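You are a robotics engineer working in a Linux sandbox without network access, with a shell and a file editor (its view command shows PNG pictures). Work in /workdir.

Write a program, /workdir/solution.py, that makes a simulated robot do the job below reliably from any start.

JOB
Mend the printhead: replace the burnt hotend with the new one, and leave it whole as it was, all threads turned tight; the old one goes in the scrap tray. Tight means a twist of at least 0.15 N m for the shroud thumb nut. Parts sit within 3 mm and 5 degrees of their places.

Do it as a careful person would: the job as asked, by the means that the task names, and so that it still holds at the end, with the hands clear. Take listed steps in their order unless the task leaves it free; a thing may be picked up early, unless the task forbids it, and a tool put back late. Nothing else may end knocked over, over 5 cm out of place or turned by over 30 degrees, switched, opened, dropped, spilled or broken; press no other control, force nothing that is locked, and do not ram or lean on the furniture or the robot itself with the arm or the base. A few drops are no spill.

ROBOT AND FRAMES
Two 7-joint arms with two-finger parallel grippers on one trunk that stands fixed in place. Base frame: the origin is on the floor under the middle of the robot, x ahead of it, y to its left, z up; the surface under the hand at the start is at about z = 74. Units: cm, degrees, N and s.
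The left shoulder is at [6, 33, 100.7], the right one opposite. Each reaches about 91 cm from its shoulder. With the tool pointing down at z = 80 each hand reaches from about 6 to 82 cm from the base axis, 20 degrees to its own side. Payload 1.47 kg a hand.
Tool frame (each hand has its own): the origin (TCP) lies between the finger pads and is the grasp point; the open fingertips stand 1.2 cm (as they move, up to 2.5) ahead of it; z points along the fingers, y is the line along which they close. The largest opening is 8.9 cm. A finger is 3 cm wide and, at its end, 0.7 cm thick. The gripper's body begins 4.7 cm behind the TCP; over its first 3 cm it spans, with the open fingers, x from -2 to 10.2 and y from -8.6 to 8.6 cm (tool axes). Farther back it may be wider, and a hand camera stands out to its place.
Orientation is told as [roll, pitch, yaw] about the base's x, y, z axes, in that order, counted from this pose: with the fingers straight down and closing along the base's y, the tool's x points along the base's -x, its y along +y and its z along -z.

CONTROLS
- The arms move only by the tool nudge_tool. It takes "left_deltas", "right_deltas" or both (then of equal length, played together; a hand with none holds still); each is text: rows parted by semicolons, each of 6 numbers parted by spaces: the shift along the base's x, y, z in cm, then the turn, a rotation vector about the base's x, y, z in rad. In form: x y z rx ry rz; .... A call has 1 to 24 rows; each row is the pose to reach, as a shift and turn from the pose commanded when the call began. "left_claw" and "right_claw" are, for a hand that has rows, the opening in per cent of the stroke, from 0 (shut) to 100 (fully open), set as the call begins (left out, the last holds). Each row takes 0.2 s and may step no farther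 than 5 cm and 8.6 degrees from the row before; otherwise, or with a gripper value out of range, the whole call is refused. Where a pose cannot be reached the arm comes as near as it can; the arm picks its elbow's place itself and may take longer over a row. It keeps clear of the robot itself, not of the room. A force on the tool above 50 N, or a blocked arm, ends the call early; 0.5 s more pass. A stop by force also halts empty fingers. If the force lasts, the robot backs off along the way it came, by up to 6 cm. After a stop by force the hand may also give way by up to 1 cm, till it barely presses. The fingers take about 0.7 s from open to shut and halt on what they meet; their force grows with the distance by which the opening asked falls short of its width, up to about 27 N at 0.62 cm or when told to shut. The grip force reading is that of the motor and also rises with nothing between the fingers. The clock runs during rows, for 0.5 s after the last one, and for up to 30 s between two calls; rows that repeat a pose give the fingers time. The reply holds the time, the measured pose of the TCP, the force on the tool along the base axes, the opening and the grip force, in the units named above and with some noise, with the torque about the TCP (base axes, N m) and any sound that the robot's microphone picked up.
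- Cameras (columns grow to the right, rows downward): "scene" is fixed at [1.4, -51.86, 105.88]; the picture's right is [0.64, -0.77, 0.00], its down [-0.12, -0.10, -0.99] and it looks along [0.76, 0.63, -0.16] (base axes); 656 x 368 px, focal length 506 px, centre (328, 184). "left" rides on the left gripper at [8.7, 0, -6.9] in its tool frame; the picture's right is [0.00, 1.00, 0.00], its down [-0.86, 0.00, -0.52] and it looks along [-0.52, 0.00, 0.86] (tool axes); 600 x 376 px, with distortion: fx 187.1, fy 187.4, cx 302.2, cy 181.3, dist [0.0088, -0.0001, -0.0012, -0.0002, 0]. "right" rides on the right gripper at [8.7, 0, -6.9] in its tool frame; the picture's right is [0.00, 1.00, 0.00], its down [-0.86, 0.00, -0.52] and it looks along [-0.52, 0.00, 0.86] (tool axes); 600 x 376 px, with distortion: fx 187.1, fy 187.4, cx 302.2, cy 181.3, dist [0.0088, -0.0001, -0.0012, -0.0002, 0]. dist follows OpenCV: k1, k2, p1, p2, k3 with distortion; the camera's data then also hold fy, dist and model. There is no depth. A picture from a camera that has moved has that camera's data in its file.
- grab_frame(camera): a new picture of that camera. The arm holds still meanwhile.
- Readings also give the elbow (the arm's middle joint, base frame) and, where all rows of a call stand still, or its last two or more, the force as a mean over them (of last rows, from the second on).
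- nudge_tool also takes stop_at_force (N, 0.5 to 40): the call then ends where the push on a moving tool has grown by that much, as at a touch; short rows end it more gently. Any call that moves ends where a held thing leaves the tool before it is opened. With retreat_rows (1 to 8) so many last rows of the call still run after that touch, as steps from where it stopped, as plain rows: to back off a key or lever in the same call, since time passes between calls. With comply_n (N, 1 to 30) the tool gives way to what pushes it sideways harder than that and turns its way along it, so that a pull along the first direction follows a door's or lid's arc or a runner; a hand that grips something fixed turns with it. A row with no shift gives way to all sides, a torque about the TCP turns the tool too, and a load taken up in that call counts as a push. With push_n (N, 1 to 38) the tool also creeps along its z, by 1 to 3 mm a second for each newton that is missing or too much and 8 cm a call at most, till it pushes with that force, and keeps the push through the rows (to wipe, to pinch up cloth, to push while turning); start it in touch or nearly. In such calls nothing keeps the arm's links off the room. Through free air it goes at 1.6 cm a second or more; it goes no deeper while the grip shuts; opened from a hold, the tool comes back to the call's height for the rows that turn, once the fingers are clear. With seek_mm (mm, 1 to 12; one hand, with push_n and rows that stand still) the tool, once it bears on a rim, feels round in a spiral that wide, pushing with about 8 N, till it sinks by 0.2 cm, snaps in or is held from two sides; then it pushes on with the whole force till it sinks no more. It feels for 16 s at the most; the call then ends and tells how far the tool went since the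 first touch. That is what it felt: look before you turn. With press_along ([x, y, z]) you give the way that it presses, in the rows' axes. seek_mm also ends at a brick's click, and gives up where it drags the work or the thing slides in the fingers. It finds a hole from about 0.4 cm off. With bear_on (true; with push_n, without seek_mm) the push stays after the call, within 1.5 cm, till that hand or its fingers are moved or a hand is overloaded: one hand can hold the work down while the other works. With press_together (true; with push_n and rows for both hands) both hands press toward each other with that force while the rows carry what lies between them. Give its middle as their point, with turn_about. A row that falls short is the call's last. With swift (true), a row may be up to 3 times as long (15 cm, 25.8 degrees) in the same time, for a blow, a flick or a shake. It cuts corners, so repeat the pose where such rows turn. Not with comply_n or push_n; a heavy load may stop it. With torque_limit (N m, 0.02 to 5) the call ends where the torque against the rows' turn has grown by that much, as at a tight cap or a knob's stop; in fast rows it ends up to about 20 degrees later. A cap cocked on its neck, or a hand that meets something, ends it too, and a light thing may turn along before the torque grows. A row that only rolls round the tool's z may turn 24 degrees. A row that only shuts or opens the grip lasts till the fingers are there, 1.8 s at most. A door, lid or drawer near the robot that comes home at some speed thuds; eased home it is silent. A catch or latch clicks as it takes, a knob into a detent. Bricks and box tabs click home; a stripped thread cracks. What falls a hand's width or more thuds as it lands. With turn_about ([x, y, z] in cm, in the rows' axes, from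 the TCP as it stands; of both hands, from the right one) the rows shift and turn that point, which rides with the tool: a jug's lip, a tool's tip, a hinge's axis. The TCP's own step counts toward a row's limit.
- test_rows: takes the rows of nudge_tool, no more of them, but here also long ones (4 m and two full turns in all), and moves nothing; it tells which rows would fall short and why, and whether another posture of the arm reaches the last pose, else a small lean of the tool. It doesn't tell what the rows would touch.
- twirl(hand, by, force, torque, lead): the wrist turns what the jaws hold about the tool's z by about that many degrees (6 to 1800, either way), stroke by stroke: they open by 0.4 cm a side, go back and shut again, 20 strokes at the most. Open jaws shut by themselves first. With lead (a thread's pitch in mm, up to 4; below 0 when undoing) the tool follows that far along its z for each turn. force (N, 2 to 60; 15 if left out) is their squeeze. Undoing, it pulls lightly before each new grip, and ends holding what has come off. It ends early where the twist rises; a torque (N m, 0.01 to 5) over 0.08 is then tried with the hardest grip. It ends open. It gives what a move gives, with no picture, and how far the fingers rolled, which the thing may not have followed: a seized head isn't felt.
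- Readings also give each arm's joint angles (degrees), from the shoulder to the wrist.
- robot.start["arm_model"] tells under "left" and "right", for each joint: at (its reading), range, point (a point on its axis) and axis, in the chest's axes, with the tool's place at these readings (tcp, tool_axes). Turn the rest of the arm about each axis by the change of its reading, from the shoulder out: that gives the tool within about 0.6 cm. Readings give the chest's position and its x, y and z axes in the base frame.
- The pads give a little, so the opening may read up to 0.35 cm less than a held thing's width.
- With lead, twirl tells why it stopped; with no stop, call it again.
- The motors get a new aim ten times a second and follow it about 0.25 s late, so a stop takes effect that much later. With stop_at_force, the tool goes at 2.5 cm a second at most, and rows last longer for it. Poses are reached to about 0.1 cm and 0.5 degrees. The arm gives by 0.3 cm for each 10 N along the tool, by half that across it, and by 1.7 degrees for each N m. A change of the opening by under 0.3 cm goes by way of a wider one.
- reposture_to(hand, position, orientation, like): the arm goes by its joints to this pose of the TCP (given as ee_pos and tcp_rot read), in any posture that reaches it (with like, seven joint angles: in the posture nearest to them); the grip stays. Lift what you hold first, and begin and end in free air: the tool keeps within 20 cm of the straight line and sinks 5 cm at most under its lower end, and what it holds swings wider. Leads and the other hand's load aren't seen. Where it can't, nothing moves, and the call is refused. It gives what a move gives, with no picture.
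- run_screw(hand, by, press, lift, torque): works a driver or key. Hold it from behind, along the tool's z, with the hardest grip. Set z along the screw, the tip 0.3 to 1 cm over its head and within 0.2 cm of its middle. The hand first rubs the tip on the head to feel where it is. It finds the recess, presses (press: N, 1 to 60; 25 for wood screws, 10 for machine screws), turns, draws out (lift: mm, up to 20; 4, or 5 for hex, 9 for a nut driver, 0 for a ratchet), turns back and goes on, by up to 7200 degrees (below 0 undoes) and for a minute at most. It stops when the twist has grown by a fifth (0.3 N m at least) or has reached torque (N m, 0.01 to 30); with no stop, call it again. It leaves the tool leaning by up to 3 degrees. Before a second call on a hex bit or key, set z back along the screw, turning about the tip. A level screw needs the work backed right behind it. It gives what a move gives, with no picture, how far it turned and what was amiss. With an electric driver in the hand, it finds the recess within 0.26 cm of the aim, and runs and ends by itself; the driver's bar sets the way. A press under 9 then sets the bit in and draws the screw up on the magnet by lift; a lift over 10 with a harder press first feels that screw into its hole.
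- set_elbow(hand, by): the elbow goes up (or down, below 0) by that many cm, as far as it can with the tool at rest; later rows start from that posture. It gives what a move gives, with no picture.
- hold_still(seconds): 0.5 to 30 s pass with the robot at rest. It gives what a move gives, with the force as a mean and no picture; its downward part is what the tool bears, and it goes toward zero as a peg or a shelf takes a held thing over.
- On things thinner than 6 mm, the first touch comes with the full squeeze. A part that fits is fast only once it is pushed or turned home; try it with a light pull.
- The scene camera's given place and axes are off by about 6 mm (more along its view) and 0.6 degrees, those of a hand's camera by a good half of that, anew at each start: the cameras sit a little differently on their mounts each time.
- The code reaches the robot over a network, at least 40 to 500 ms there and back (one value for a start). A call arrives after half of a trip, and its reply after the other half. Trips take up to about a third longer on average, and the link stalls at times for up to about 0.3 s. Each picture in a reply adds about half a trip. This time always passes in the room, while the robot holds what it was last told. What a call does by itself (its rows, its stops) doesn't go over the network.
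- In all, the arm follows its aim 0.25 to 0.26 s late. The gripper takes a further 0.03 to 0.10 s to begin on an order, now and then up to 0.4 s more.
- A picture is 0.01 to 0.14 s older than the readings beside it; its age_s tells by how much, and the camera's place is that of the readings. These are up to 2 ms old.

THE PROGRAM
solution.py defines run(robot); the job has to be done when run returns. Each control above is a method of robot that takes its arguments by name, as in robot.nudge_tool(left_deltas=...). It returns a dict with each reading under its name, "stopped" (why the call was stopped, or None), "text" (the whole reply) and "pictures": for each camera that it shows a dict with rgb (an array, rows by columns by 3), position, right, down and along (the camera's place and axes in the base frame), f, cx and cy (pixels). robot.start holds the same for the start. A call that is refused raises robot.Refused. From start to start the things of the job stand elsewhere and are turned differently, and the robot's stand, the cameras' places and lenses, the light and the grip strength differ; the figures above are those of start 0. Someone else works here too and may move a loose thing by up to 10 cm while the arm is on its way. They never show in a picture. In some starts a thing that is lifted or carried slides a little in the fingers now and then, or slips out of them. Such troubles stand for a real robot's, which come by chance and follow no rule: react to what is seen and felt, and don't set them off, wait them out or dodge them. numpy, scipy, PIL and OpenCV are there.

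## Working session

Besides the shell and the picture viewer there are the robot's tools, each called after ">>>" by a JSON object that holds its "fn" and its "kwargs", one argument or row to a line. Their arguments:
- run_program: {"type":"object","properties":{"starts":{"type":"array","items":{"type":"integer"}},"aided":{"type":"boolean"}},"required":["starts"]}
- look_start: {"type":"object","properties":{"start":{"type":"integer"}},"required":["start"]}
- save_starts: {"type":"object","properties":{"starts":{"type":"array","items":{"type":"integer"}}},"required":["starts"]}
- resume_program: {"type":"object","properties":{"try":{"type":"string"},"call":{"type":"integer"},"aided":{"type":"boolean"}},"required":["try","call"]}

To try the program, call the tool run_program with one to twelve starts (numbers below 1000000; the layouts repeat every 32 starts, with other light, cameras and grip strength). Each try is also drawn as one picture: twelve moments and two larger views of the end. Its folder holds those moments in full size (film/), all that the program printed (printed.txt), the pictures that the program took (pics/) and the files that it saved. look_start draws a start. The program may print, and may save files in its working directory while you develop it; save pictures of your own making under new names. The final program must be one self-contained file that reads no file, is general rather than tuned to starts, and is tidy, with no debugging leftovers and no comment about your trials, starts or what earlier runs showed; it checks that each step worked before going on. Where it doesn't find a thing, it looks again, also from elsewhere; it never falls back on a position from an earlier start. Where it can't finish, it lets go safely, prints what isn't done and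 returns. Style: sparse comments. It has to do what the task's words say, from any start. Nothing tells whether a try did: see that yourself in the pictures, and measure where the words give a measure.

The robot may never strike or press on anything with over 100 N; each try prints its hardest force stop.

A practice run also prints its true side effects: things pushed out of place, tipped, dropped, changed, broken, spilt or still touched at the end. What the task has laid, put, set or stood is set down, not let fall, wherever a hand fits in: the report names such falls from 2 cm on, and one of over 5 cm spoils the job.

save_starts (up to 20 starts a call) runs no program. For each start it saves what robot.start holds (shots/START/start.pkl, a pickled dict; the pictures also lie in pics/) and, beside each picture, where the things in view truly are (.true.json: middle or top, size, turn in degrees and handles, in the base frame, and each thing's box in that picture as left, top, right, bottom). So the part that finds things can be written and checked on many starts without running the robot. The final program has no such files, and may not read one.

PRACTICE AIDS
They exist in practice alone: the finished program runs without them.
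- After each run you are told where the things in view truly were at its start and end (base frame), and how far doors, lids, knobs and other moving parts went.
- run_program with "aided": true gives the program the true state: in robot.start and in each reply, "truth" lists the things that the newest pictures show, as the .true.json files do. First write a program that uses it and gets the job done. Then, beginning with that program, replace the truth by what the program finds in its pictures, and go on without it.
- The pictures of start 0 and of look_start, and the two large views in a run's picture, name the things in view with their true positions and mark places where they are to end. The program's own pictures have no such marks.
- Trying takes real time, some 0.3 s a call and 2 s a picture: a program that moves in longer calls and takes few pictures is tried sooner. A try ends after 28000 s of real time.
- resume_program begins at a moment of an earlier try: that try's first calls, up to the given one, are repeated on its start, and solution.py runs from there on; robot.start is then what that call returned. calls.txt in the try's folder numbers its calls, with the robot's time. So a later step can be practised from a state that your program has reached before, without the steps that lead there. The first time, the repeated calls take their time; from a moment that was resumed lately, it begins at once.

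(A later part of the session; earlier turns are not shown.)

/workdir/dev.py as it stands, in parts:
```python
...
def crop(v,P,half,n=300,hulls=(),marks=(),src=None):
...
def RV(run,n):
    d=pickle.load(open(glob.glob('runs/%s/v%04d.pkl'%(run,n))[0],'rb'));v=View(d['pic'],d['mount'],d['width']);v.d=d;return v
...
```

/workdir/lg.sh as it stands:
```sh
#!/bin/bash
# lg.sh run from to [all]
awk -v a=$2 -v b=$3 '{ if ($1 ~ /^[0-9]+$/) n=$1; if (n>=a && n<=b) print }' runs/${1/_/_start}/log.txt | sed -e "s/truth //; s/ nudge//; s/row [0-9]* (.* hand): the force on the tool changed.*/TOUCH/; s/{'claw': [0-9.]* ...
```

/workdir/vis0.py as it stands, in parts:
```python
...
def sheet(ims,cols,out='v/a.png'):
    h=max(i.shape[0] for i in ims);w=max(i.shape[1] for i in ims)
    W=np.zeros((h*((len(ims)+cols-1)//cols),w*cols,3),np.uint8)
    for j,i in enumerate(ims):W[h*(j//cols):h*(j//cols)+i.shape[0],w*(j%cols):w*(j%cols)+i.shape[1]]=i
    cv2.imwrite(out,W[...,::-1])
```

View /workdir/v/a.png

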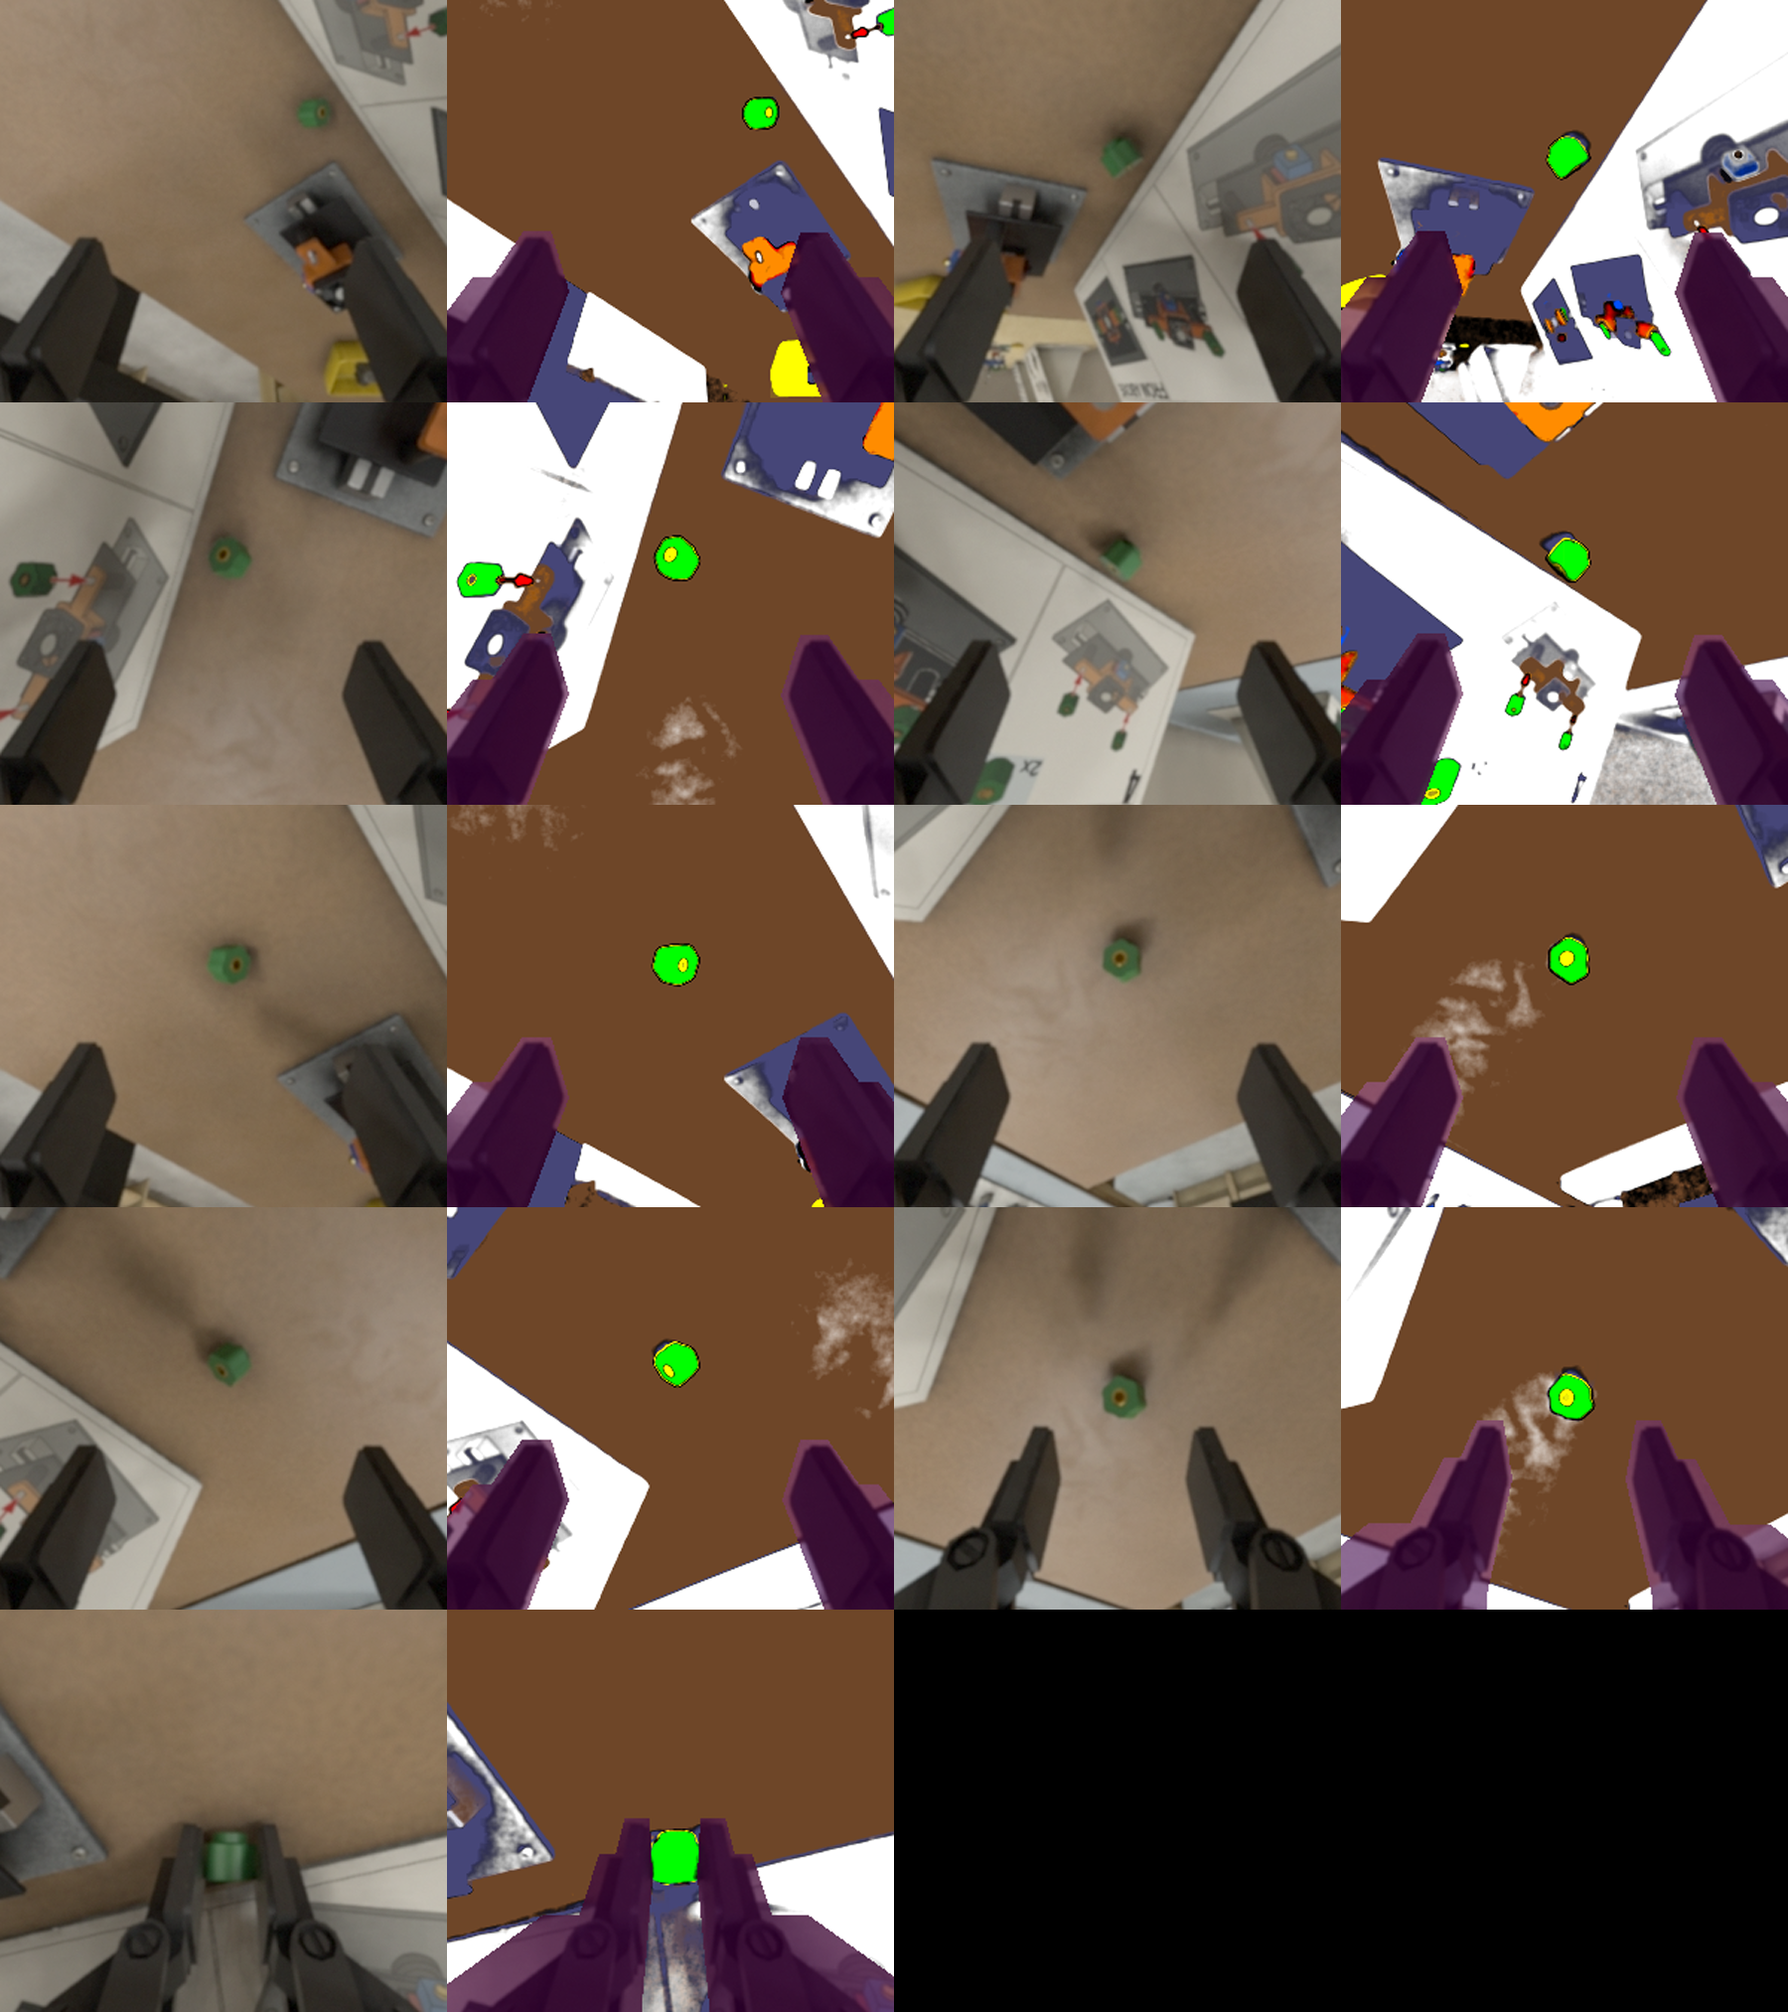

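```bash
cd /workdir && grep twirl runs/034_start183/log.txt | sed -e 's/t\[.*w /w /' -e 's/F \[.*J7/J7/' -e 's/ J \[[^]]*\]//' | cut -c1-220; echo; for r in runs/033_* runs/034_*; do echo -n "$r "; grep twirl $r/log.txt | grep -c torque; done | tr '\n' ' '; echo; ./lg.sh 034_183 20 60 | cut -c1-150
```

```text
  26  104.9 l twirl 1 [66.48, 15.35, 82.75] y-20.5 w 3.28 J7 161.2 {'by': -1800.0, 'lead': -0.8, 'force': 40.0} -970.0 
  27  178.6 l twirl 1 [66.5, 15.3, 82.94] y-20.2 w 3.28 J7 163.9 {'by': -1800.0, 'lead': -0.8, 'force': 40.0} -900.0 
  28  209.1 l twirl 1 [66.5, 15.33, 83.42] y-19.8 w 2.2 J7 164.7 {'by': -1800.0, 'lead': -0.8, 'force': 40.0} -360.0 it has come off its thread and is still held
  43  302.9 l twirl 1 [66.51, 5.72, 82.75] y-30.2 w 3.26 J7 163.7 {'by': -1800.0, 'lead': -0.8, 'force': 40.0} -960.0 
  44  376.3 l twirl 1 [66.57, 5.72, 82.89] y-30.7 w 3.26 J7 163.1 {'by': -1800.0, 'lead': -0.8, 'force': 40.0} -900.0 
  45  406.6 l twirl 1 [66.47, 5.74, 83.48] y-30.9 w 2.22 J7 163.1 {'by': -1800.0, 'lead': -0.8, 'force': 40.0} -360.0 it has come off its thread and is still held
 305  943.0 l twirl 1 [66.49, 15.3, 82.99] y-10.3 w 3.3 J7 -159.4 {'by': 1800.0, 'lead': 0.8, 'force': 20.0, 'torque': 0.22} 1180.0 
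 306 1011.7 l twirl 1 [66.51, 15.24, 82.89] y-10.5 w 3.3 J7 -158.3 {'by': 1180.0, 'lead': 0.8, 'force': 20.0, 'torque': 0.22} 1080.0 
 307 1052.3 l twirl 1 [66.5, 15.27, 82.88] y158.9 w 3.3 J7 -2.3 {'by': 200.0, 'lead': 0.8, 'force': 20.0, 'torque': 0.22} 181.0 it turns too hard, or the strokes slip, at about 0.18 N m
 308 1085.4 l twirl 1 [66.52, 15.28, 82.88] y143.9 w 3.31 J7 -16.3 {'by': 200.0, 'lead': 0.8, 'force': 20.0, 'torque': 0.22} 174.0 the twist at the wrist rose to the torque asked for
 399 1325.4 l twirl 1 [66.52, 5.74, 82.93] y-11.2 w 3.28 J7 -154.3 {'by': 1800.0, 'lead': 0.8, 'force': 20.0, 'torque': 0.22} 1180.0 
 400 1394.5 l twirl 1 [66.51, 5.74, 82.93] y-21.4 w 3.28 J7 -163.1 {'by': 1180.0, 'lead': 0.8, 'force': 20.0, 'torque': 0.22} 1090.0 
 401 1419.5 l twirl 1 [66.48, 5.74, 82.97] y138.8 w 3.36 J7 -14.4 {'by': 200.0, 'lead': 0.8, 'force': 20.0, 'torque': 0.22} 200.0 
 402 1444.4 l twirl 1 [66.49, 5.75, 82.9] y112.6 w 3.32 J7 -38.6 {'by': 200.0, 'lead': 0.8, 'force': 20.0, 'torque': 0.22} 200.0 
 403 1471.2 l twirl 1 [66.44, 5.76, 82.94] y92.7 w 3.41 J7 -57.0 {'by': 200.0, 'lead': 0.8, 'force': 20.0, 'torque': 0.22} 200.0 
 404 1495.8 l twirl 1 [66.48, 5.76, 82.97] y85.1 w 3.31 J7 -64.2 {'by': 120.0, 'lead': 0.8, 'force': 40.0, 'torque': 0.19} 120.0 
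 405 1507.3 l twirl 1 [66.49, 5.78, 82.98] y81.4 w 3.31 J7 -67.6 {'by': 120.0, 'lead': 0.8, 'force': 40.0, 'torque': 0.17} 2.0 the twist at the wrist rose to the torque asked for

runs/033_start132 6 runs/033_start133 6 runs/033_start135 6 runs/033_start137 5 runs/033_start139 5 runs/033_start140 6 runs/033_start142 6 runs/033_start143 6 runs/033_start144 6 runs/033_start145 5 runs/033_start146 6 runs/033_start147 4 runs/034_start160 4 runs/034_start161 6 runs/034_start162 6 runs/034_start163 4 runs/034_start166 6 runs/034_start168 6 runs/034_start170 7 runs/034_start173 6 runs/034_start180 5 runs/034_start181 5 runs/034_start182 5 runs/034_start183 11 
  20 look left
   fan shroud [66.5,10.5,79.1] -90.0 0 [77.7,80.5] in tool [0.06,-0.07,6.38]
   nut [66.5,15.3,80.4] -90.0 0 [79.5,81.2] in tool [4.7,-1.29,5.07]
   nut [66.5,5.7,80.4] -90.0 0 [79.5,81.2] in tool [-4.58,1.14,5.09]
   burnt hotend [66.2,10.5,78.0] -90.0 0 [76.9,79.1] in tool [-0.01,-0.36,7.48]
   fit green [66.57,15.31,80.35] y89.9 moved [-0.0,-0.04,0.0] score 0.86
   fit green [66.55,5.68,80.35] y89.9 moved [-0.01,-0.08,0.0] score 0.73
     == calibrate cpu 1.0 ('[66.57,10.55,74.0] y-0.2',[-0.041,-0.04,1.066,-0.009,-0.002,-0.001])
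     == survey cpu 2.8 ('[75.72,14.79,74.0] y2.0',np.float64(42.522969443695075),['[60.27,-13.92,75.4] y141.1','[55.08,4.63,75.1] y-0.5'])
STEP 2 take_off_nut after call 20 real 41
  21   34.5 l 20 [66.59,14.92,85.59] y105.2 w 4.21 F [0.2,0.0,-0.3] J7 -60.1 J [19.0,38.0,-4.0]   
  22   35.9 l 4 [66.53,15.27,85.54] y90.1 w 4.21 F [1.0,-0.5,-0.1] J7 -74.7 J [19.0,38.0,-3.0]   
  23   38.2 l 9 [66.73,15.49,82.54] y90.2 w 4.21 F [0.3,-0.8,0.7] J7 -74.9 J [18.0,40.0,-3.0] {'force': 5.0}  
  24   39.0 l 1 [66.64,15.42,82.51] y89.6 w 4.21 F [0.0,0.3,0.7] J7 -75.3 J [18.0,40.0,-3.0]   
  25   39.7 l 1 [66.59,15.28,82.6] y89.6 w 4.21 F [-0.4,0.4,0.5] J7 -75.2 J [18.0,40.0,-3.0]   
  26  104.9 l twirl 1 [66.48,15.35,82.75] y-20.5 w 3.28 F [0.0,0.4,-0.2] J7 161.2 J [40.0,44.0,-32.0] {'by': -1800.0,'lead': -0.8,'force': 40.0} -970.
  27  178.6 l twirl 1 [66.5,15.3,82.94] y-20.2 w 3.28 F [1.1,0.4,-0.1] J7 163.9 J [38.0,42.0,-28.0] {'by': -1800.0,'lead': -0.8,'force': 40.0} -900.0 
  28  209.1 l twirl 1 [66.5,15.33,83.42] y-19.8 w 2.2 F [-0.7,0.1,-0.2] J7 164.7 J [37.0,42.0,-28.0] {'by': -1800.0,'lead': -0.8,'force': 40.0} -360.0
  29  210.1 l 2 [66.5,15.33,83.41] y-19.8 w 2.2 F [-0.4,0.6,0.5] J7 164.7 J [37.0,42.0,-28.0]   
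  30  212.7 l 10 [66.48,15.29,85.31] y-19.8 w 2.2 F [-0.3,0.4,0.3] J7 165.1 J [38.0,40.0,-29.0] {'force': 12.0}  
  31  215.9 l 12 [66.06,22.52,79.58] y-19.8 w 0.01 F [0.1,0.3,0.7] J7 156.4 J [32.0,42.0,-28.0]   stopped in row 12 (left hand): the held thing left t
PRINT Trying again: the thumb nut slipped out of the fingers.
  32  220.6 l 20 [67.96,23.22,89.6] y-160.1 w 8.88 F [0.1,0.0,0.6] J7 27.6 J [12.0,34.0,-4.0]   
  33  221.3 l 1 [68.07,23.18,89.35] y-160.0 w 8.88 F [0.4,0.0,0.6] J7 27.7 J [12.0,35.0,-4.0]   
  34 look left
   nut [69.6,20.1,74.8] -164.0 180 [74.0,75.7] in tool [0.36,3.44,14.54]
  35  223.2 l 6 [68.75,19.84,83.38] y-160.0 w 8.88 F [-0.5,0.1,0.4] J7 30.3 J [14.0,41.0,-3.0]   
  36 look left
   fan shroud [66.5,10.5,79.1] -90.0 0 [77.7,80.5] in tool [-5.28,7.99,4.34]
   nut [69.6,20.1,74.8] -164.0 180 [74.0,75.7] in tool [0.95,0.02,8.57]
   nut [66.5,5.7,80.4] -90.0 0 [79.5,81.2] in tool [-6.93,12.51,3.07]
   burnt hotend [66.2,10.5,78.0] -90.0 0 [76.9,79.1] in tool [-5.55,7.89,5.45]
  37  226.9 l 15 [69.38,21.1,83.34] y110.2 w 8.88 F [-0.7,0.8,-0.7] J7 -53.5 J [1.0,43.0,14.0]   
  38 look left
   fan shroud [66.5,10.5,79.1] -90.0 0 [77.7,80.5] in tool [8.94,6.36,4.27]
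   nut [69.6,20.1,74.8] -164.0 180 [74.0,75.7] in tool [0.98,0.14,8.54]
   nut [66.5,5.7,80.4] -90.0 0 [79.5,81.2] in tool [13.45,8.02,2.99]
   burnt hotend [66.2,10.5,78.0] -90.0 0 [76.9,79.1] in tool [8.83,6.64,5.37]
  39  230.6 l 15 [70.79,20.36,83.36] y19.8 w 8.88 F [0.4,0.1,-1.3] J7 -137.0 J [-8.0,49.0,29.0]   
  40 look left
   fan shroud [66.5,10.5,79.1] -90.0 0 [77.7,80.5] in tool [7.38,-7.82,4.27]
   nut [69.6,20.1,74.8] -164.0 180 [74.0,75.7] in tool [1.21,0.17,8.56]
   nut [66.5,5.7,80.4] -90.0 0 [79.5,81.2] in tool [9.0,-12.33,2.98]
   burnt hotend [66.2,10.5,78.0] -90.0 0 [76.9,79.1] in tool [7.66,-7.71,5.37]
   leaflet [85.1,15.1,87.3] -88.0 0 [74.0,100.5] in tool [-11.68,-9.8,-3.92]
   fit green [69.65,20.06,74.85] y137.0 moved [0.01,-0.02,0.0] score 0.63
   fit green [69.62,19.94,75.08] y-105.2 t[-0.0,-90.0] moved [-0.02,-0.03,0.0] score 0.73
   fit green [69.64,20.08,74.85] y138.8 moved [0.0,-0.01,0.0] score 0.71
     == recognise cpu 1.7 ([69.64,20.08,74.85],'x',[0.75,-0.66,0.0],'z',[0.0,-0.0,-1.0])
STEP 3 take_off_nut after call 40 real 326
  41  235.4 l 12 [66.45,5.86,85.48] y89.9 w 4.18 F [0.5,-0.4,-0.7] J7 -58.7 J [12.0,46.0,18.0]   
  42  237.8 l 9 [66.59,5.7,82.46] y89.9 w 4.18 F [0.4,-0.1,-0.6] J7 -58.4 J [13.0,48.0,18.0] {'force': 5.0}  
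  43  302.9 l twirl 1 [66.51,5.72,82.75] y-30.2 w 3.26 F [-0.3,-0.2,0.3] J7 163.7 J [40.0,50.0,-24.0] {'by': -1800.0,'lead': -0.8,'force': 40.0} -960.
  44  376.3 l twirl 1 [66.57,5.72,82.89] y-30.7 w 3.26 F [0.7,0.4,-0.2] J7 163.1 J [39.0,49.0,-24.0] {'by': -1800.0,'lead': -0.8,'force': 40.0} -900.0
  45  406.6 l twirl 1 [66.47,5.74,83.48] y-30.9 w 2.22 F [0.5,-0.2,0.4] J7 163.1 J [39.0,48.0,-24.0] {'by': -1800.0,'lead': -0.8,'force': 40.0} -360.0
  46  407.6 l 2 [66.47,5.74,83.46] y-30.9 w 2.22 F [-0.1,-0.5,0.1] J7 163.1 J [39.0,48.0,-24.0]   
  47  410.2 l 10 [66.44,5.77,85.39] y-30.9 w 2.22 F [-0.3,-0.8,-0.9] J7 163.4 J [39.0,47.0,-24.0] {'force': 12.0}  
  48  413.2 l 12 [66.06,-1.58,79.6] y-45.9 w 2.11 F [0.0,0.6,0.1] J7 156.3 J [40.0,59.0,-19.0]   
  49  414.4 l 6 [66.02,-1.48,79.14] y-45.9 w 0.0 F [-0.1,0.3,-0.2] J7 156.2 J [40.0,59.0,-19.0] {'force': 3.0}  stopped in row 4 (left hand): the held
PRINT Trying again: the thumb nut slipped out of the fingers.
  50  416.8 l 9 [63.41,5.55,87.51] y-69.9 t[0.2,-21.8] w 8.88 F [-0.4,0.4,0.4] J7 110.6 J [29.0,28.0,-9.0]   
  51 look left
   new hotend [55.5,4.9,75.1] -92.0 0 [74.0,76.2] in tool [6.57,-7.69,10.71]
   fan shroud [66.5,10.6,79.1] -90.0 0 [77.7,80.5] in tool [6.54,4.61,6.46]
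   nut [67.7,-2.8,75.1] -126.0 90 [73.7,76.5] in tool [-4.04,1.11,14.99]
   burnt hotend [66.2,10.5,78.0] -90.0 0 [76.9,79.1] in tool [6.96,4.3,7.47]
  52  421.5 l 20 [48.97,18.34,94.42] y153.0 t[6.8,7.7] w 8.88 F [0.6,-0.4,-0.9] J7 -17.4 J [18.0,-6.0,-3.0]   
  53  426.1 l 20 [36.02,30.08,100.06] y29.5 w 8.88 F [0.6,-0.4,-0.2] J7 -133.5 J [29.0,-37.0,-19.0]   
  54  427.3 l repos 1 [35.99,30.0,100.0] y30.0 w 8.88 F [-0.1,0.6,-0.7] J7 -143.2 J [8.0,-35.0,-2.0]   
  55  432.0 r 20 [69.03,-3.24,84.16] y-20.1 w 8.87 F [0.3,0.9,-0.8] J7 -132.2 J [22.0,56.0,7.0]   
  56  432.9 r 2 [68.86,-3.28,83.36] y-20.1 w 8.87 F [0.2,0.6,-0.7] J7 -132.2 J [22.0,56.0,7.0]   
  57 look right
   fan shroud [66.5,10.6,79.1] -90.0 0 [77.7,80.5] in tool [6.98,12.2,4.34]
   nut [67.7,-2.8,75.1] -126.0 90 [73.7,76.5] in tool [1.24,0.01,8.26]
   burnt hotend [66.2,10.5,78.0] -90.0 0 [76.9,79.1] in tool [7.22,12.0,5.44]
  58  436.6 r 15 [67.6,-3.71,83.35] y-109.7 w 8.87 F [0.3,-0.7,0.0] J7 -47.6 J [29.0,52.0,-7.0]   
  59 look right
   fan shroud [66.5,10.6,79.1] -90.0 0 [77.7,80.5] in tool [13.12,-5.84,4.2]
   nut [67.7,-2.8,75.1] -126.0 90 [73.7,76.5] in tool [0.93,-0.18,8.25]
   burnt hotend [66.2,10.5,78.0] -90.0 0 [76.9,79.1] in tool [12.93,-6.09,5.3]
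   scrap tray [60.3,-14.4,75.4] -39.0 0 [74.0,76.8] in tool [-12.48,-3.24,8.03]
  60  440.3 r 15 [66.83,-2.6,83.37] y160.0 w 8.87 F [-0.5,-0.1,0.6] J7 37.6 J [40.0,53.0,-23.0]   
```

```bash
cd /workdir && ./lg.sh 034_160 88 135 | cut -c1-150; echo ======; ./lg.sh 034_162 122 134 | cut -c1-150
```

```text
  88 look right
   burnt hotend [74.9,-16.4,78.9] -90.0 1 [77.8,80.0] in tool [0.08,-0.02,2.2]
   scrap tray [75.1,-16.0,75.4] -101.0 0 [74.0,76.8] in tool [0.3,-0.43,5.7]
   fit yellow [74.93,-16.16,75.4] y79.3 moved [-0.54,0.17,0.0] score 0.93
   fit yellow [74.93,-16.16,75.4] y79.3 moved [0.04,0.01,0.0] score 0.93
     == search cpu 0.1 [74.93,-16.16,75.4] y79.3
  89  513.0 r 2 [74.35,-16.2,80.34] y179.9 w 2.2 F [0.4,0.8,0.5] J7 17.5 J [9.0,62.0,10.0]   
  90  515.1 r 6 [74.33,-16.07,78.71] y179.9 w 2.2 F [-0.9,0.5,-0.9] J7 17.7 J [9.0,63.0,10.0] {'force': 3.0}  
  91  517.6 r 15 [74.38,-16.04,77.73] y179.9 w 2.2 F [0.2,0.3,-0.6] J7 17.7 J [9.0,64.0,10.0] {'force': 2.5}  TOUCH
  92  519.0 r 2 [74.38,-16.04,77.73] y179.9 w 3.41 F [0.3,-0.3,-0.1] J7 17.7 J [9.0,64.0,10.0]   
  93  520.8 r 5 [74.33,-15.89,82.31] y179.9 w 3.41 F [-0.3,-0.1,0.2] J7 17.5 J [10.0,60.0,10.0]   
  94 look right
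   burnt hotend [74.5,-16.1,75.5] -90.0 0 [74.4,76.6] in tool [0.21,0.2,6.81]
   scrap tray [75.1,-16.0,75.4] -101.0 0 [74.0,76.8] in tool [0.81,0.1,6.91]
   fit yellow [74.99,-16.2,75.4] y79.2 moved [0.06,-0.04,0.0] score 0.95
   fit yellow [74.99,-16.2,75.4] y79.2 moved [0.01,-0.01,0.0] score 0.95
     == search cpu 0.1 [74.99,-16.2,75.4] y79.2
  95 look right
   burnt hotend [74.5,-16.1,75.5] -90.0 0 [74.4,76.6] in tool [0.21,0.2,6.81]
   scrap tray [75.1,-16.0,75.4] -101.0 0 [74.0,76.8] in tool [0.81,0.1,6.91]
   fit grey [74.53,-16.26,75.5] y-0.7 moved [-0.44,-0.21,0.0] score 0.88
STEP 6 fit_new_hotend after call 95 real 646
     == plan cpu 0.2 ('new hotend','left','cost 0.0',(0,False,0,0),'to','[66.46,5.54,78.0] y0.0',True)
     == take new hotend left (0,False,0,0) cost 0.0
  96  526.9 r 20 [35.69,-30.33,99.82] y-29.9 w 3.41 F [0.3,-0.3,-0.1] J7 -151.6 J [-8.0,-36.0,11.0]   
  97  528.1 r 2 [36.03,-30.0,100.18] y-30.1 w 3.41 F [0.3,-0.7,0.0] J7 -150.9 J [-8.0,-36.0,11.0]   
  98  529.5 r repos 1 [36.02,-29.99,100.0] y-30.1 w 3.41 F [0.2,-0.5,0.3] J7 -143.4 J [7.0,-35.0,-1.0]   
  99  534.3 l 19 [67.96,21.29,81.91] y132.3 w 5.2 F [0.4,-0.2,-0.1] J7 -37.2 J [11.0,40.0,-1.0]   
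 100 look left
   new hotend [68.1,21.1,75.1] 43.0 0 [74.0,76.2] in tool [0.25,0.04,6.81]
   nut [63.5,17.5,74.9] -37.0 0 [74.0,75.7] in tool [-0.19,5.86,7.0]
   fit blue [67.83,21.31,75.1] y132.9 moved [0.23,-0.43,0.0] score 0.82
 101  536.2 l 3 [68.37,20.84,80.32] y132.8 w 4.2 F [-0.5,-0.1,0.3] J7 -36.4 J [12.0,42.0,-1.0]   
 102  538.8 l 9 [68.15,20.99,77.22] y132.8 w 4.2 F [-0.1,0.2,0.0] J7 -36.4 J [11.0,45.0,-1.0] {'force': 5.0}  
 103  539.8 l 1 [68.13,20.84,77.39] y132.8 w 4.2 F [0.6,0.4,-0.3] J7 -36.3 J [12.0,45.0,-0.0]   
 104  541.4 l 2 [68.17,20.85,77.4] y133.3 w 0.0 F [0.2,0.2,-0.3] J7 -36.1 J [11.0,45.0,-0.0]   
 105  543.0 l 2 [68.16,20.85,77.4] y133.3 w 4.15 F [-0.5,-0.6,-0.4] J7 -36.1 J [11.0,45.0,-0.0]   
 106  544.8 l 5 [68.26,20.59,81.8] y133.2 w 4.15 F [0.2,-0.1,-0.4] J7 -35.8 J [11.0,41.0,-0.0]   
PRINT Trying again: the fingers did not get hold of the new hotend.
 107  549.2 l 18 [65.89,20.82,89.64] y20.0 w 8.86 F [0.9,-0.1,-0.4] J7 -140.9 J [-5.0,32.0,22.0]   
 108 look left
   nut [63.5,17.5,74.9] -37.0 0 [74.0,75.7] in tool [3.41,-2.28,14.74]
 109  552.3 l 9 [73.34,30.95,83.49] y49.7 w 8.86 F [0.7,-1.3,0.7] J7 -123.1 J [-6.0,50.0,13.0]   
 110 look left
   new hotend [73.1,29.4,75.1] 39.0 0 [74.0,76.2] in tool [1.37,-0.85,8.38]
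 111  556.6 l 15 [71.73,30.64,83.11] y140.1 w 8.86 F [-0.6,0.3,-0.5] J7 -38.9 J [4.0,45.0,-2.0]   
 112 look left
   new hotend [73.1,29.4,75.1] 39.0 0 [74.0,76.2] in tool [1.83,0.09,8.01]
 113  560.9 l 15 [71.97,29.19,83.39] y-130.0 w 8.86 F [-0.7,0.1,-0.1] J7 45.1 J [16.0,48.0,-20.0]   
 114 look left
   new hotend [73.1,29.4,75.1] 39.0 0 [74.0,76.2] in tool [0.87,0.76,8.29]
   fit blue [72.91,29.61,75.1] y128.5 moved [-0.0,0.0,0.0] score 0.84
   fit blue [72.9,29.62,75.13] y128.2 t[0.1,-2.9] moved [0.0,0.0,0.03] score 0.84
     == recognise cpu 2.3 ([72.91,29.61,75.1],'x',[-0.62,0.78,0.0],'z',[0.0,0.0,1.0])
     == plan cpu 0.1 ('new hotend','left','cost 0.0',(0,False,0,0),'to','[66.46,5.54,78.0] y0.0',True)
     == take new hotend left (0,False,0,0) cost 0.0
 115  568.2 l 16 [73.27,29.08,81.82] y128.6 w 5.22 F [0.2,-0.8,-0.2] J7 -48.2 J [4.0,50.0,-0.0]   
 116 look left
   new hotend [73.1,29.4,75.1] 39.0 0 [74.0,76.2] in tool [-0.37,-0.07,6.72]
   fit blue [72.89,29.6,75.1] y128.9 moved [-0.02,-0.0,0.0] score 0.71
 117  570.2 l 3 [73.14,29.18,80.47] y128.7 w 4.2 F [0.4,-0.2,0.1] J7 -48.2 J [3.0,51.0,-0.0]   
 118  572.8 l 9 [73.34,29.08,77.24] y128.7 w 4.2 F [-0.6,-1.1,1.4] J7 -48.1 J [3.0,54.0,-0.0] {'force': 5.0}  
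 119  574.4 l 2 [73.32,29.09,77.23] y128.7 w 2.2 F [0.1,-0.8,-0.4] J7 -48.1 J [3.0,54.0,-0.0]   
 120 look left
   new hotend [73.1,29.4,75.1] 38.0 0 [74.0,76.2] in tool [-0.38,-0.02,2.13]
   fit blue [72.9,29.61,75.1] y128.7 moved [0.0,-0.0,0.0] score 0.62
     == seen_hold cpu 0.1 [-0.67,0.0,2.13]
 121  579.9 l 20 [67.15,10.46,84.79] y25.7 w 2.2 F [0.4,0.0,-0.6] J7 -125.7 J [7.0,44.0,20.0]   
 122  582.1 l 7 [65.46,5.4,81.93] y0.4 w 2.2 F [-0.4,-0.1,-0.8] J7 -144.1 J [8.0,48.0,25.0]   
 123 look left
   new hotend [65.8,5.4,79.8] -90.0 0 [78.6,80.9] in tool [-0.34,0.0,2.13]
   fit blue [65.87,5.4,79.8] y0.4 moved [-0.26,-0.0,0.0] score 0.85
     == seen_hold cpu 0.1 [-0.41,0.0,2.13]
PRINT Trying again: the new hotend has slid in the fingers.
 124  586.7 l 16 [55.57,-4.98,79.94] y0.4 w 2.2 F [-0.4,-0.5,-0.6] J7 -129.5 J [17.0,44.0,26.0]   
 125  588.9 l 7 [55.69,-5.01,78.13] y0.4 w 2.2 F [1.0,0.6,-0.2] J7 -129.1 J [18.0,46.0,26.0] {'force': 3.0}  
 126  591.4 l 15 [55.69,-4.99,77.25] y0.4 w 2.2 F [0.3,-0.1,-0.1] J7 -128.9 J [18.0,47.0,26.0] {'force': 2.5}   TOUCH
 127  592.8 l 2 [55.69,-4.99,77.25] y0.4 w 3.42 F [1.1,-0.6,-1.6] J7 -128.9 J [18.0,47.0,26.0]   
 128  594.5 l 5 [55.71,-5.11,81.75] y0.4 w 3.42 F [-0.2,0.5,-0.6] J7 -129.8 J [17.0,43.0,27.0]   
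 129 look left
   new hotend [56.1,-5.0,75.1] -90.0 0 [74.0,76.2] in tool [-0.4,0.12,6.65]
   fit blue [56.26,-5.01,75.1] y0.1 moved [0.17,-0.02,0.0] score 0.88
 130  597.3 l 7 [54.36,-5.49,89.4] y19.8 w 8.9 F [1.2,-0.2,0.0] J7 -112.1 J [19.0,35.0,26.0]   
 131 look left
   new hotend [56.1,-5.0,75.1] -90.0 0 [74.0,76.2] in tool [-1.8,-0.18,14.3]
 132  599.8 l 6 [57.77,-4.74,83.36] y19.8 w 8.9 F [-0.6,1.0,-0.5] J7 -113.7 J [19.0,44.0,24.0]   
 133 look left
   new hotend [56.1,-5.0,75.1] -90.0 0 [74.0,76.2] in tool [1.67,0.32,8.26]
   fan shroud [56.3,5.7,75.4] -90.0 0 [74.0,76.8] in tool [-2.14,10.32,7.96]
   nut [63.5,-6.7,74.9] -60.0 0 [74.0,75.7] in tool [-4.71,-3.79,8.47]
 134  604.3 l 15 [56.39,-4.01,83.36] y110.0 w 8.9 F [0.2,-0.3,-0.7] J7 -30.2 J [30.0,38.0,8.0]   
 135 look left
   new hotend [56.1,-5.0,75.1] -90.0 0 [74.0,76.2] in tool [0.82,0.6,8.26]
   fan shroud [56.3,5.7,75.4] -90.0 0 [74.0,76.8] in tool [-9.17,-3.25,7.94]
   nut [63.5,-6.7,74.9] -60.0 0 [74.0,75.7] in tool [4.94,-5.78,8.46]
======
 122  603.8 l 24 [66.47,10.44,82.13] y-179.4 w 4.01 F [0.0,0.3,0.8] J7 33.2 J [1.0,46.0,27.0] {'force': 3.0}  TOUCH
 123  605.3 l 2 [66.47,10.44,82.13] y-179.4 w 5.58 F [0.3,0.4,-1.3] J7 33.2 J [2.0,46.0,27.0]   
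 124  607.1 l 4 [66.49,10.45,85.16] y-179.4 w 5.58 F [0.6,1.2,-1.2] J7 32.4 J [1.0,44.0,28.0]   
 125 look left
   new hotend [66.2,10.5,78.0] -90.0 0 [76.9,79.1] in tool [-0.3,-0.05,7.16]
   fan shroud [66.5,10.4,79.1] -89.0 0 [77.7,80.5] in tool [-0.0,0.05,6.06]
   fit orange [66.48,10.5,79.1] y1.5 moved [-0.01,-0.07,0.0] score 0.65
STEP 8 fit_nut after call 125 real 741
     == plan cpu 0.3 ('thumb nut','left','cost 0.0',(0,False,0,0),'to','[66.46,15.37,80.35] y90.4',True)
     == take thumb nut left (0,False,0,0) cost 0.0
 126  611.4 l 11 [66.55,22.37,81.55] y116.8 w 5.21 F [0.4,0.4,0.9] J7 -35.4 J [-19.0,44.0,38.0]   
 127 look left
   nut [66.6,22.3,74.9] -37.0 0 [74.0,75.7] in tool [0.11,-0.01,6.65]
   fit green [66.63,22.35,74.85] y-28.6 moved [0.09,0.02,0.0] score 0.66
 128  613.6 l 3 [66.51,22.36,80.12] y121.3 w 4.2 F [0.3,-0.1,-0.5] J7 -30.9 J [-18.0,45.0,37.0]   
 129  616.3 l 9 [66.76,22.41,77.01] y121.3 w 4.2 F [0.1,-0.4,0.5] J7 -30.3 J [-17.0,48.0,35.0] {'force': 5.0}  
 130  618.1 l 2 [66.75,22.4,77.02] y121.3 w 2.21 F [0.3,0.0,0.4] J7 -30.3 J [-17.0,48.0,35.0]   
 131 look left
   nut [66.8,22.4,74.9] -37.0 1 [74.0,75.7] in tool [0.02,-0.04,2.12]
PRINT Trying again: the thumb nut has shifted in the fingers.
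 132  620.6 l 4 [66.49,22.21,79.56] y121.3 w 2.21 F [0.5,-0.9,-0.8] J7 -30.8 J [-17.0,45.0,36.0]   
 133  622.8 l 6 [66.52,22.3,77.99] y121.3 w 2.21 F [-0.7,0.3,-0.5] J7 -30.4 J [-17.0,47.0,35.0] {'force': 3.0}  
 134  625.4 l 15 [66.51,22.31,77.02] y121.3 w 2.21 F [-0.7,0.6,-0.5] J7 -30.2 J [-17.0,48.0,34.0] {'force': 2.5}   TOUCH
```

```bash
cd /workdir && ./lg.sh 034_181 96 150 | grep -E "== (plan|recog|take|seen)|PRINT|STEP|new hotend \[|look" | cut -c1-150; cat look.py; head -c 1500 runs/034_start183/calls.txt; cat dev.py
```

```text
  96 look right
STEP 6 fit_new_hotend after call 96 real 620
     == take new hotend left (0,False,0,0) cost 1.6
 102 look left
   new hotend [70.3,0.5,75.2] 19.0 3 [73.9,76.4] in tool [-0.87,1.01,6.6]
PRINT Trying again: the new hotend slipped out of the fingers.
 109 look left
   new hotend [60.1,-5.1,75.1] -30.0 90 [74.0,76.2] in tool [-1.49,0.05,14.37]
 111 look left
   new hotend [60.1,-5.1,75.1] -30.0 90 [74.0,76.2] in tool [1.02,-0.86,8.24]
 113 look left
   new hotend [60.1,-5.1,75.1] -30.0 90 [74.0,76.2] in tool [1.57,0.04,8.12]
 115 look left
   new hotend [60.1,-5.1,75.1] -30.0 90 [74.0,76.2] in tool [1.06,0.68,8.27]
     == recognise cpu 2.2 ([59.98,-4.88,75.1],'x',[-0.33,0.94,0.0],'z',[0.0,0.0,1.0])
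 117 look left
   new hotend [60.1,-5.1,75.1] -30.0 90 [74.0,76.2] in tool [-3.62,-5.74,14.35]
 119 look left
   new hotend [60.1,-5.1,75.1] -30.0 90 [74.0,76.2] in tool [-0.02,8.19,8.27]
 121 look left
   new hotend [60.1,-5.1,75.1] -30.0 90 [74.0,76.2] in tool [9.2,0.95,8.19]
 123 look left
   new hotend [60.1,-5.1,75.1] -30.0 90 [74.0,76.2] in tool [2.1,-8.15,8.27]
     == recognise cpu 1.7 ([58.34,3.01,74.85],'x',[-0.73,0.68,0.0],'z',[0.0,0.0,1.0])
 125 look left
   new hotend [60.1,-5.1,75.1] -30.0 90 [74.0,76.2] in tool [-2.15,-0.41,14.38]
 127 look left
   new hotend [60.1,-5.1,75.1] -30.0 90 [74.0,76.2] in tool [1.03,-0.63,8.13]
 129 look left
   new hotend [60.1,-5.1,75.1] -30.0 90 [74.0,76.2] in tool [1.69,0.06,8.26]
 131 look left
   new hotend [60.1,-5.1,75.1] -30.0 90 [74.0,76.2] in tool [1.06,0.75,8.23]
     == recognise cpu 2.3 ([59.98,-4.88,75.1],'x',[-0.33,0.94,0.0],'z',[0.0,0.0,1.0])
 133 look left
 135 look left
 137 look left
 139 look left
     == recognise cpu 6.1 ([56.17,10.13,75.4],'x',[-1.0,-0.01,0.0],'z',[0.0,0.0,1.0])
     == plan cpu 0.3 ('new hotend','left','cost 0.8',(0,False,0,0),'to','[66.5,10.47,78.0] y0.2',True)
     == take new hotend left (0,False,0,0) cost 0.8
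 142 look left
   new hotend [60.1,-5.1,75.1] -30.0 90 [74.0,76.2] in tool [0.42,0.05,6.72]
 146 look left
   new hotend [59.9,-5.1,75.1] -158.0 90 [74.0,76.2] in tool [0.41,-0.02,2.31]
     == seen_hold cpu 0.0 [0.71,0.0,2.31]
 149 look left
   new hotend [65.9,10.5,79.9] 91.0 90 [78.8,81.0] in tool [0.32,-0.03,2.31]
     == seen_hold cpu 0.0 [0.65,0.0,2.31]
from dev import *
ims=[]
for a in sys.argv[1:]:
    r,n=a.split(':');r=r.replace('_','_start')
    for k in n.split(','):ims+=both(RV(r,int(k)))
sheet(ims,4)
1 1.4 s reposture_to
2 3.1 s reposture_to
3 5.2 s nudge_tool
4 7.3 s nudge_tool
5 7.3 s grab_frame
6 7.5 s grab_frame
7 12.1 s nudge_tool
8 12.9 s reposture_to
9 15.5 s nudge_tool
10 15.5 s grab_frame
11 17.4 s nudge_tool
12 17.5 s grab_frame
13 20.2 s nudge_tool
14 20.3 s grab_frame
15 23.0 s nudge_tool
16 23.1 s grab_frame
17 26.0 s nudge_tool
18 26.1 s grab_frame
19 29.2 s nudge_tool
20 29.3 s grab_frame
21 34.5 s nudge_tool
22 35.9 s nudge_tool
23 38.2 s nudge_tool
24 39.0 s nudge_tool
25 39.7 s nudge_tool
26 104.9 s twirl
27 178.6 s twirl
28 209.1 s twirl
29 210.1 s nudge_tool
30 212.7 s nudge_tool
31 215.9 s nudge_tool
32 220.6 s nudge_tool
33 221.3 s nudge_tool
34 221.4 s grab_frame
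35 223.2 s nudge_tool
36 223.3 s grab_frame
37 226.9 s nudge_tool
38 226.9 s grab_frame
39 230.6 s nudge_tool
40 230.7 s grab_frame
41 235.4 s nudge_tool
42 237.8 s nudge_tool
43 302.9 s twirl
44 376.3 s twirl
45 406.6 s twirl
46 407.6 s nudge_tool
47 410.2 s nudge_tool
48 413.2 s nudge_tool
49 414.4 s nudge_tool
50 416.8 s nudge_tool
51 416.9 s grab_frame
52 421.5 s nudge_tool
53 426.1 s nudge_tool
54 427.3 s reposture_to
55 432.0 s nudge_tool
56 432.9 s nudge_tool
57 433.0 s grab_frame
58 436.6 s nudge_tool
59 436.7 s grab_frame
60 440.3 s nudge_tool
61 440.4 s grab_frame
62 446.7 s nudge_tool
63 448.5 s nudge_tool
64 449.9 s reposture_to
65 455.0 s nudge_tool
66 455.9 s nudge_tool
67 456.7 s nudge_tool
68 459.1 s nudge_tool
69 459.8 s nudge_tool
70 460.6 s nudge_tool
71 461.9 s nudge_tooimport glob,pickle,sys,time
for f in sorted(glob.glob('src/*.py')): exec(compile(open(f).read(),f,'exec'))
from vis0 import sheet
def LV(f,mount=None,hand='left'):
    d=pickle.load(open(f,'rb'))
    return View(d['pic'],np.zeros(6) if mount is None else mount,d['state'].get(hand+'_gripper_width',8.85))
COL={'bench':(110,70,40),'white':(255,255,255),'grey':(70,70,120),'green':(0,255,0),'blue':(0,80,255),'red':(255,0,0),'orange':(255,140,0),'yellow':(255,255,0)}
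def paint(v):
    im=np.zeros(v.rgb.shape,np.float32)
    for k,c in COL.items():
        m=v.masks[k][...,None];im=im*(1-m)+m*np.array(c,np.float32)
    im[v.masks['clear']<0.5]=v.rgb[v.masks['clear']<0.5]*0.7+(40,0,40)
    return np.clip(im,0,255).astype(np.uint8)
def crop(v,P,half,n=300,hulls=(),marks=(),src=None):
    c=v.project(np.array(P,float));d=np.linalg.norm(np.array(P)-v.camera().p);h=half/d*187
    M=np.array([[2*h/n,0,c[0]-h],[0,2*h/n,c[1]-h]])
    im=cv2.warpAffine(v.rgb if src is None else src.astype(np.float32),M,(n,n),flags=cv2.INTER_CUBIC|cv2.WARP_INVERSE_MAP)
    im=np.clip(255*(np.clip(im,0,255)/max(1,np.percentile(im,99.5)))**0.7,0,255).astype(np.uint8).copy()
    for H in hulls:
        q=(v.project(H)-c+h)*n/(2*h);cv2.polylines(im,[cv2.convexHull(np.round(q*16).astype(np.int32))],True,(0,255,255),1,cv2.LINE_AA,4)
    for p in marks:
        q=(v.project(np.array(p,float))-c+h)*n/(2*h);cv2.drawMarker(im,tuple(int(round(a)) for a in q),(255,0,255),0,7)
    return im
def truth_pose(t):
    R=turn('z',t['yaw']+90);c=np.array(t['centre'],float)
    if 'hotend' in t['name']: c=c+R[:,0]*0.3
    if 'tray' in t['name']: R=turn('z',t['yaw'])
    if 'nut' in t['name']: c[2]=np.mean(t['foot_top_z'])
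    return Pose(c,R)
def show_fit(v,shape,P,half,n=300):
    return crop(v,P.p,half,n,[P.apply(p) for c,p in shape.pieces])
def err(P,T):
    return 'd',T.local(P.p).round(2),'rot',np.degrees(Rotation.from_matrix(T.R.T@P.R).as_rotvec()).round(1)
def RV(run,n):
    d=pickle.load(open(glob.glob('runs/%s/v%04d.pkl'%(run,n))[0],'rb'));v=View(d['pic'],d['mount'],d['width']);v.d=d;return v
def both(v,box=(60,330,150,450),sc=1.5):
    a,b,c,d=box
    return [cv2.resize(x[a:b,c:d],None,fx=sc,fy=sc,interpolation=cv2.INTER_CUBIC) for x in (np.clip(255*(v.rgb/255)**0.7,0,255).astype(np.uint8),paint(v))]
class _Rob:
    def __init__(s): s.start=pickle.load(open('shots/0/start.pkl','rb'))
def restore(f):
    job=Job(_Rob());d=pickle.load(open(f,'rb'))['state']
    sc=job.scene;tp=lambda P:None if P is None else Pose(*P);al=sc.parts+[sc.tray]
    sc.place_head(tp(d['head']));sc.card=tp(d['card']);sc.card_width=d['cw'];sc.open_spots=d['spots']
    for p,(a,b,c) in zip(al,d['parts']):p.pose,p.seated,p.missing=tp(a),b,c
    for h,(m,i,H) in zip(job.hands,d['hands']):h.mount[:]=m;h.part=None if i is None else al[i];h.hold=tp(H)
    return job
```

```bash
cd /workdir && cat > /tmp/a.py <<'E'
from dev import *
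ims=[]
for r,n,P in [('034_start181',102,(70.3,.5,75.2)),('034_start181',111,(60.1,-5.1,75.1)),('034_start181',113,(60.1,-5.1,75.1)),('034_start181',115,(60.1,-5.1,75.1)),('034_start181',142,(60.1,-5.1,75.1)),('034_start181',149,(65.9,10.5,79.9)),
 ('034_start160',110,(73.1,29.4,75.1)),('034_start160',112,(73.1,29.4,75.1)),('034_start160',114,(73.1,29.4,75.1)),('034_start160',120,(73.1,29.4,75.1)),('034_start160',123,(65.8,5.4,79.8)),('034_start162',131,(66.8,22.4,75.2))]:
    v=RV(r,n);ims.append(crop(v,P,4.5,400))
sheet(ims,4)
E
python3 /tmp/a.py
```

```text
(no output)
```

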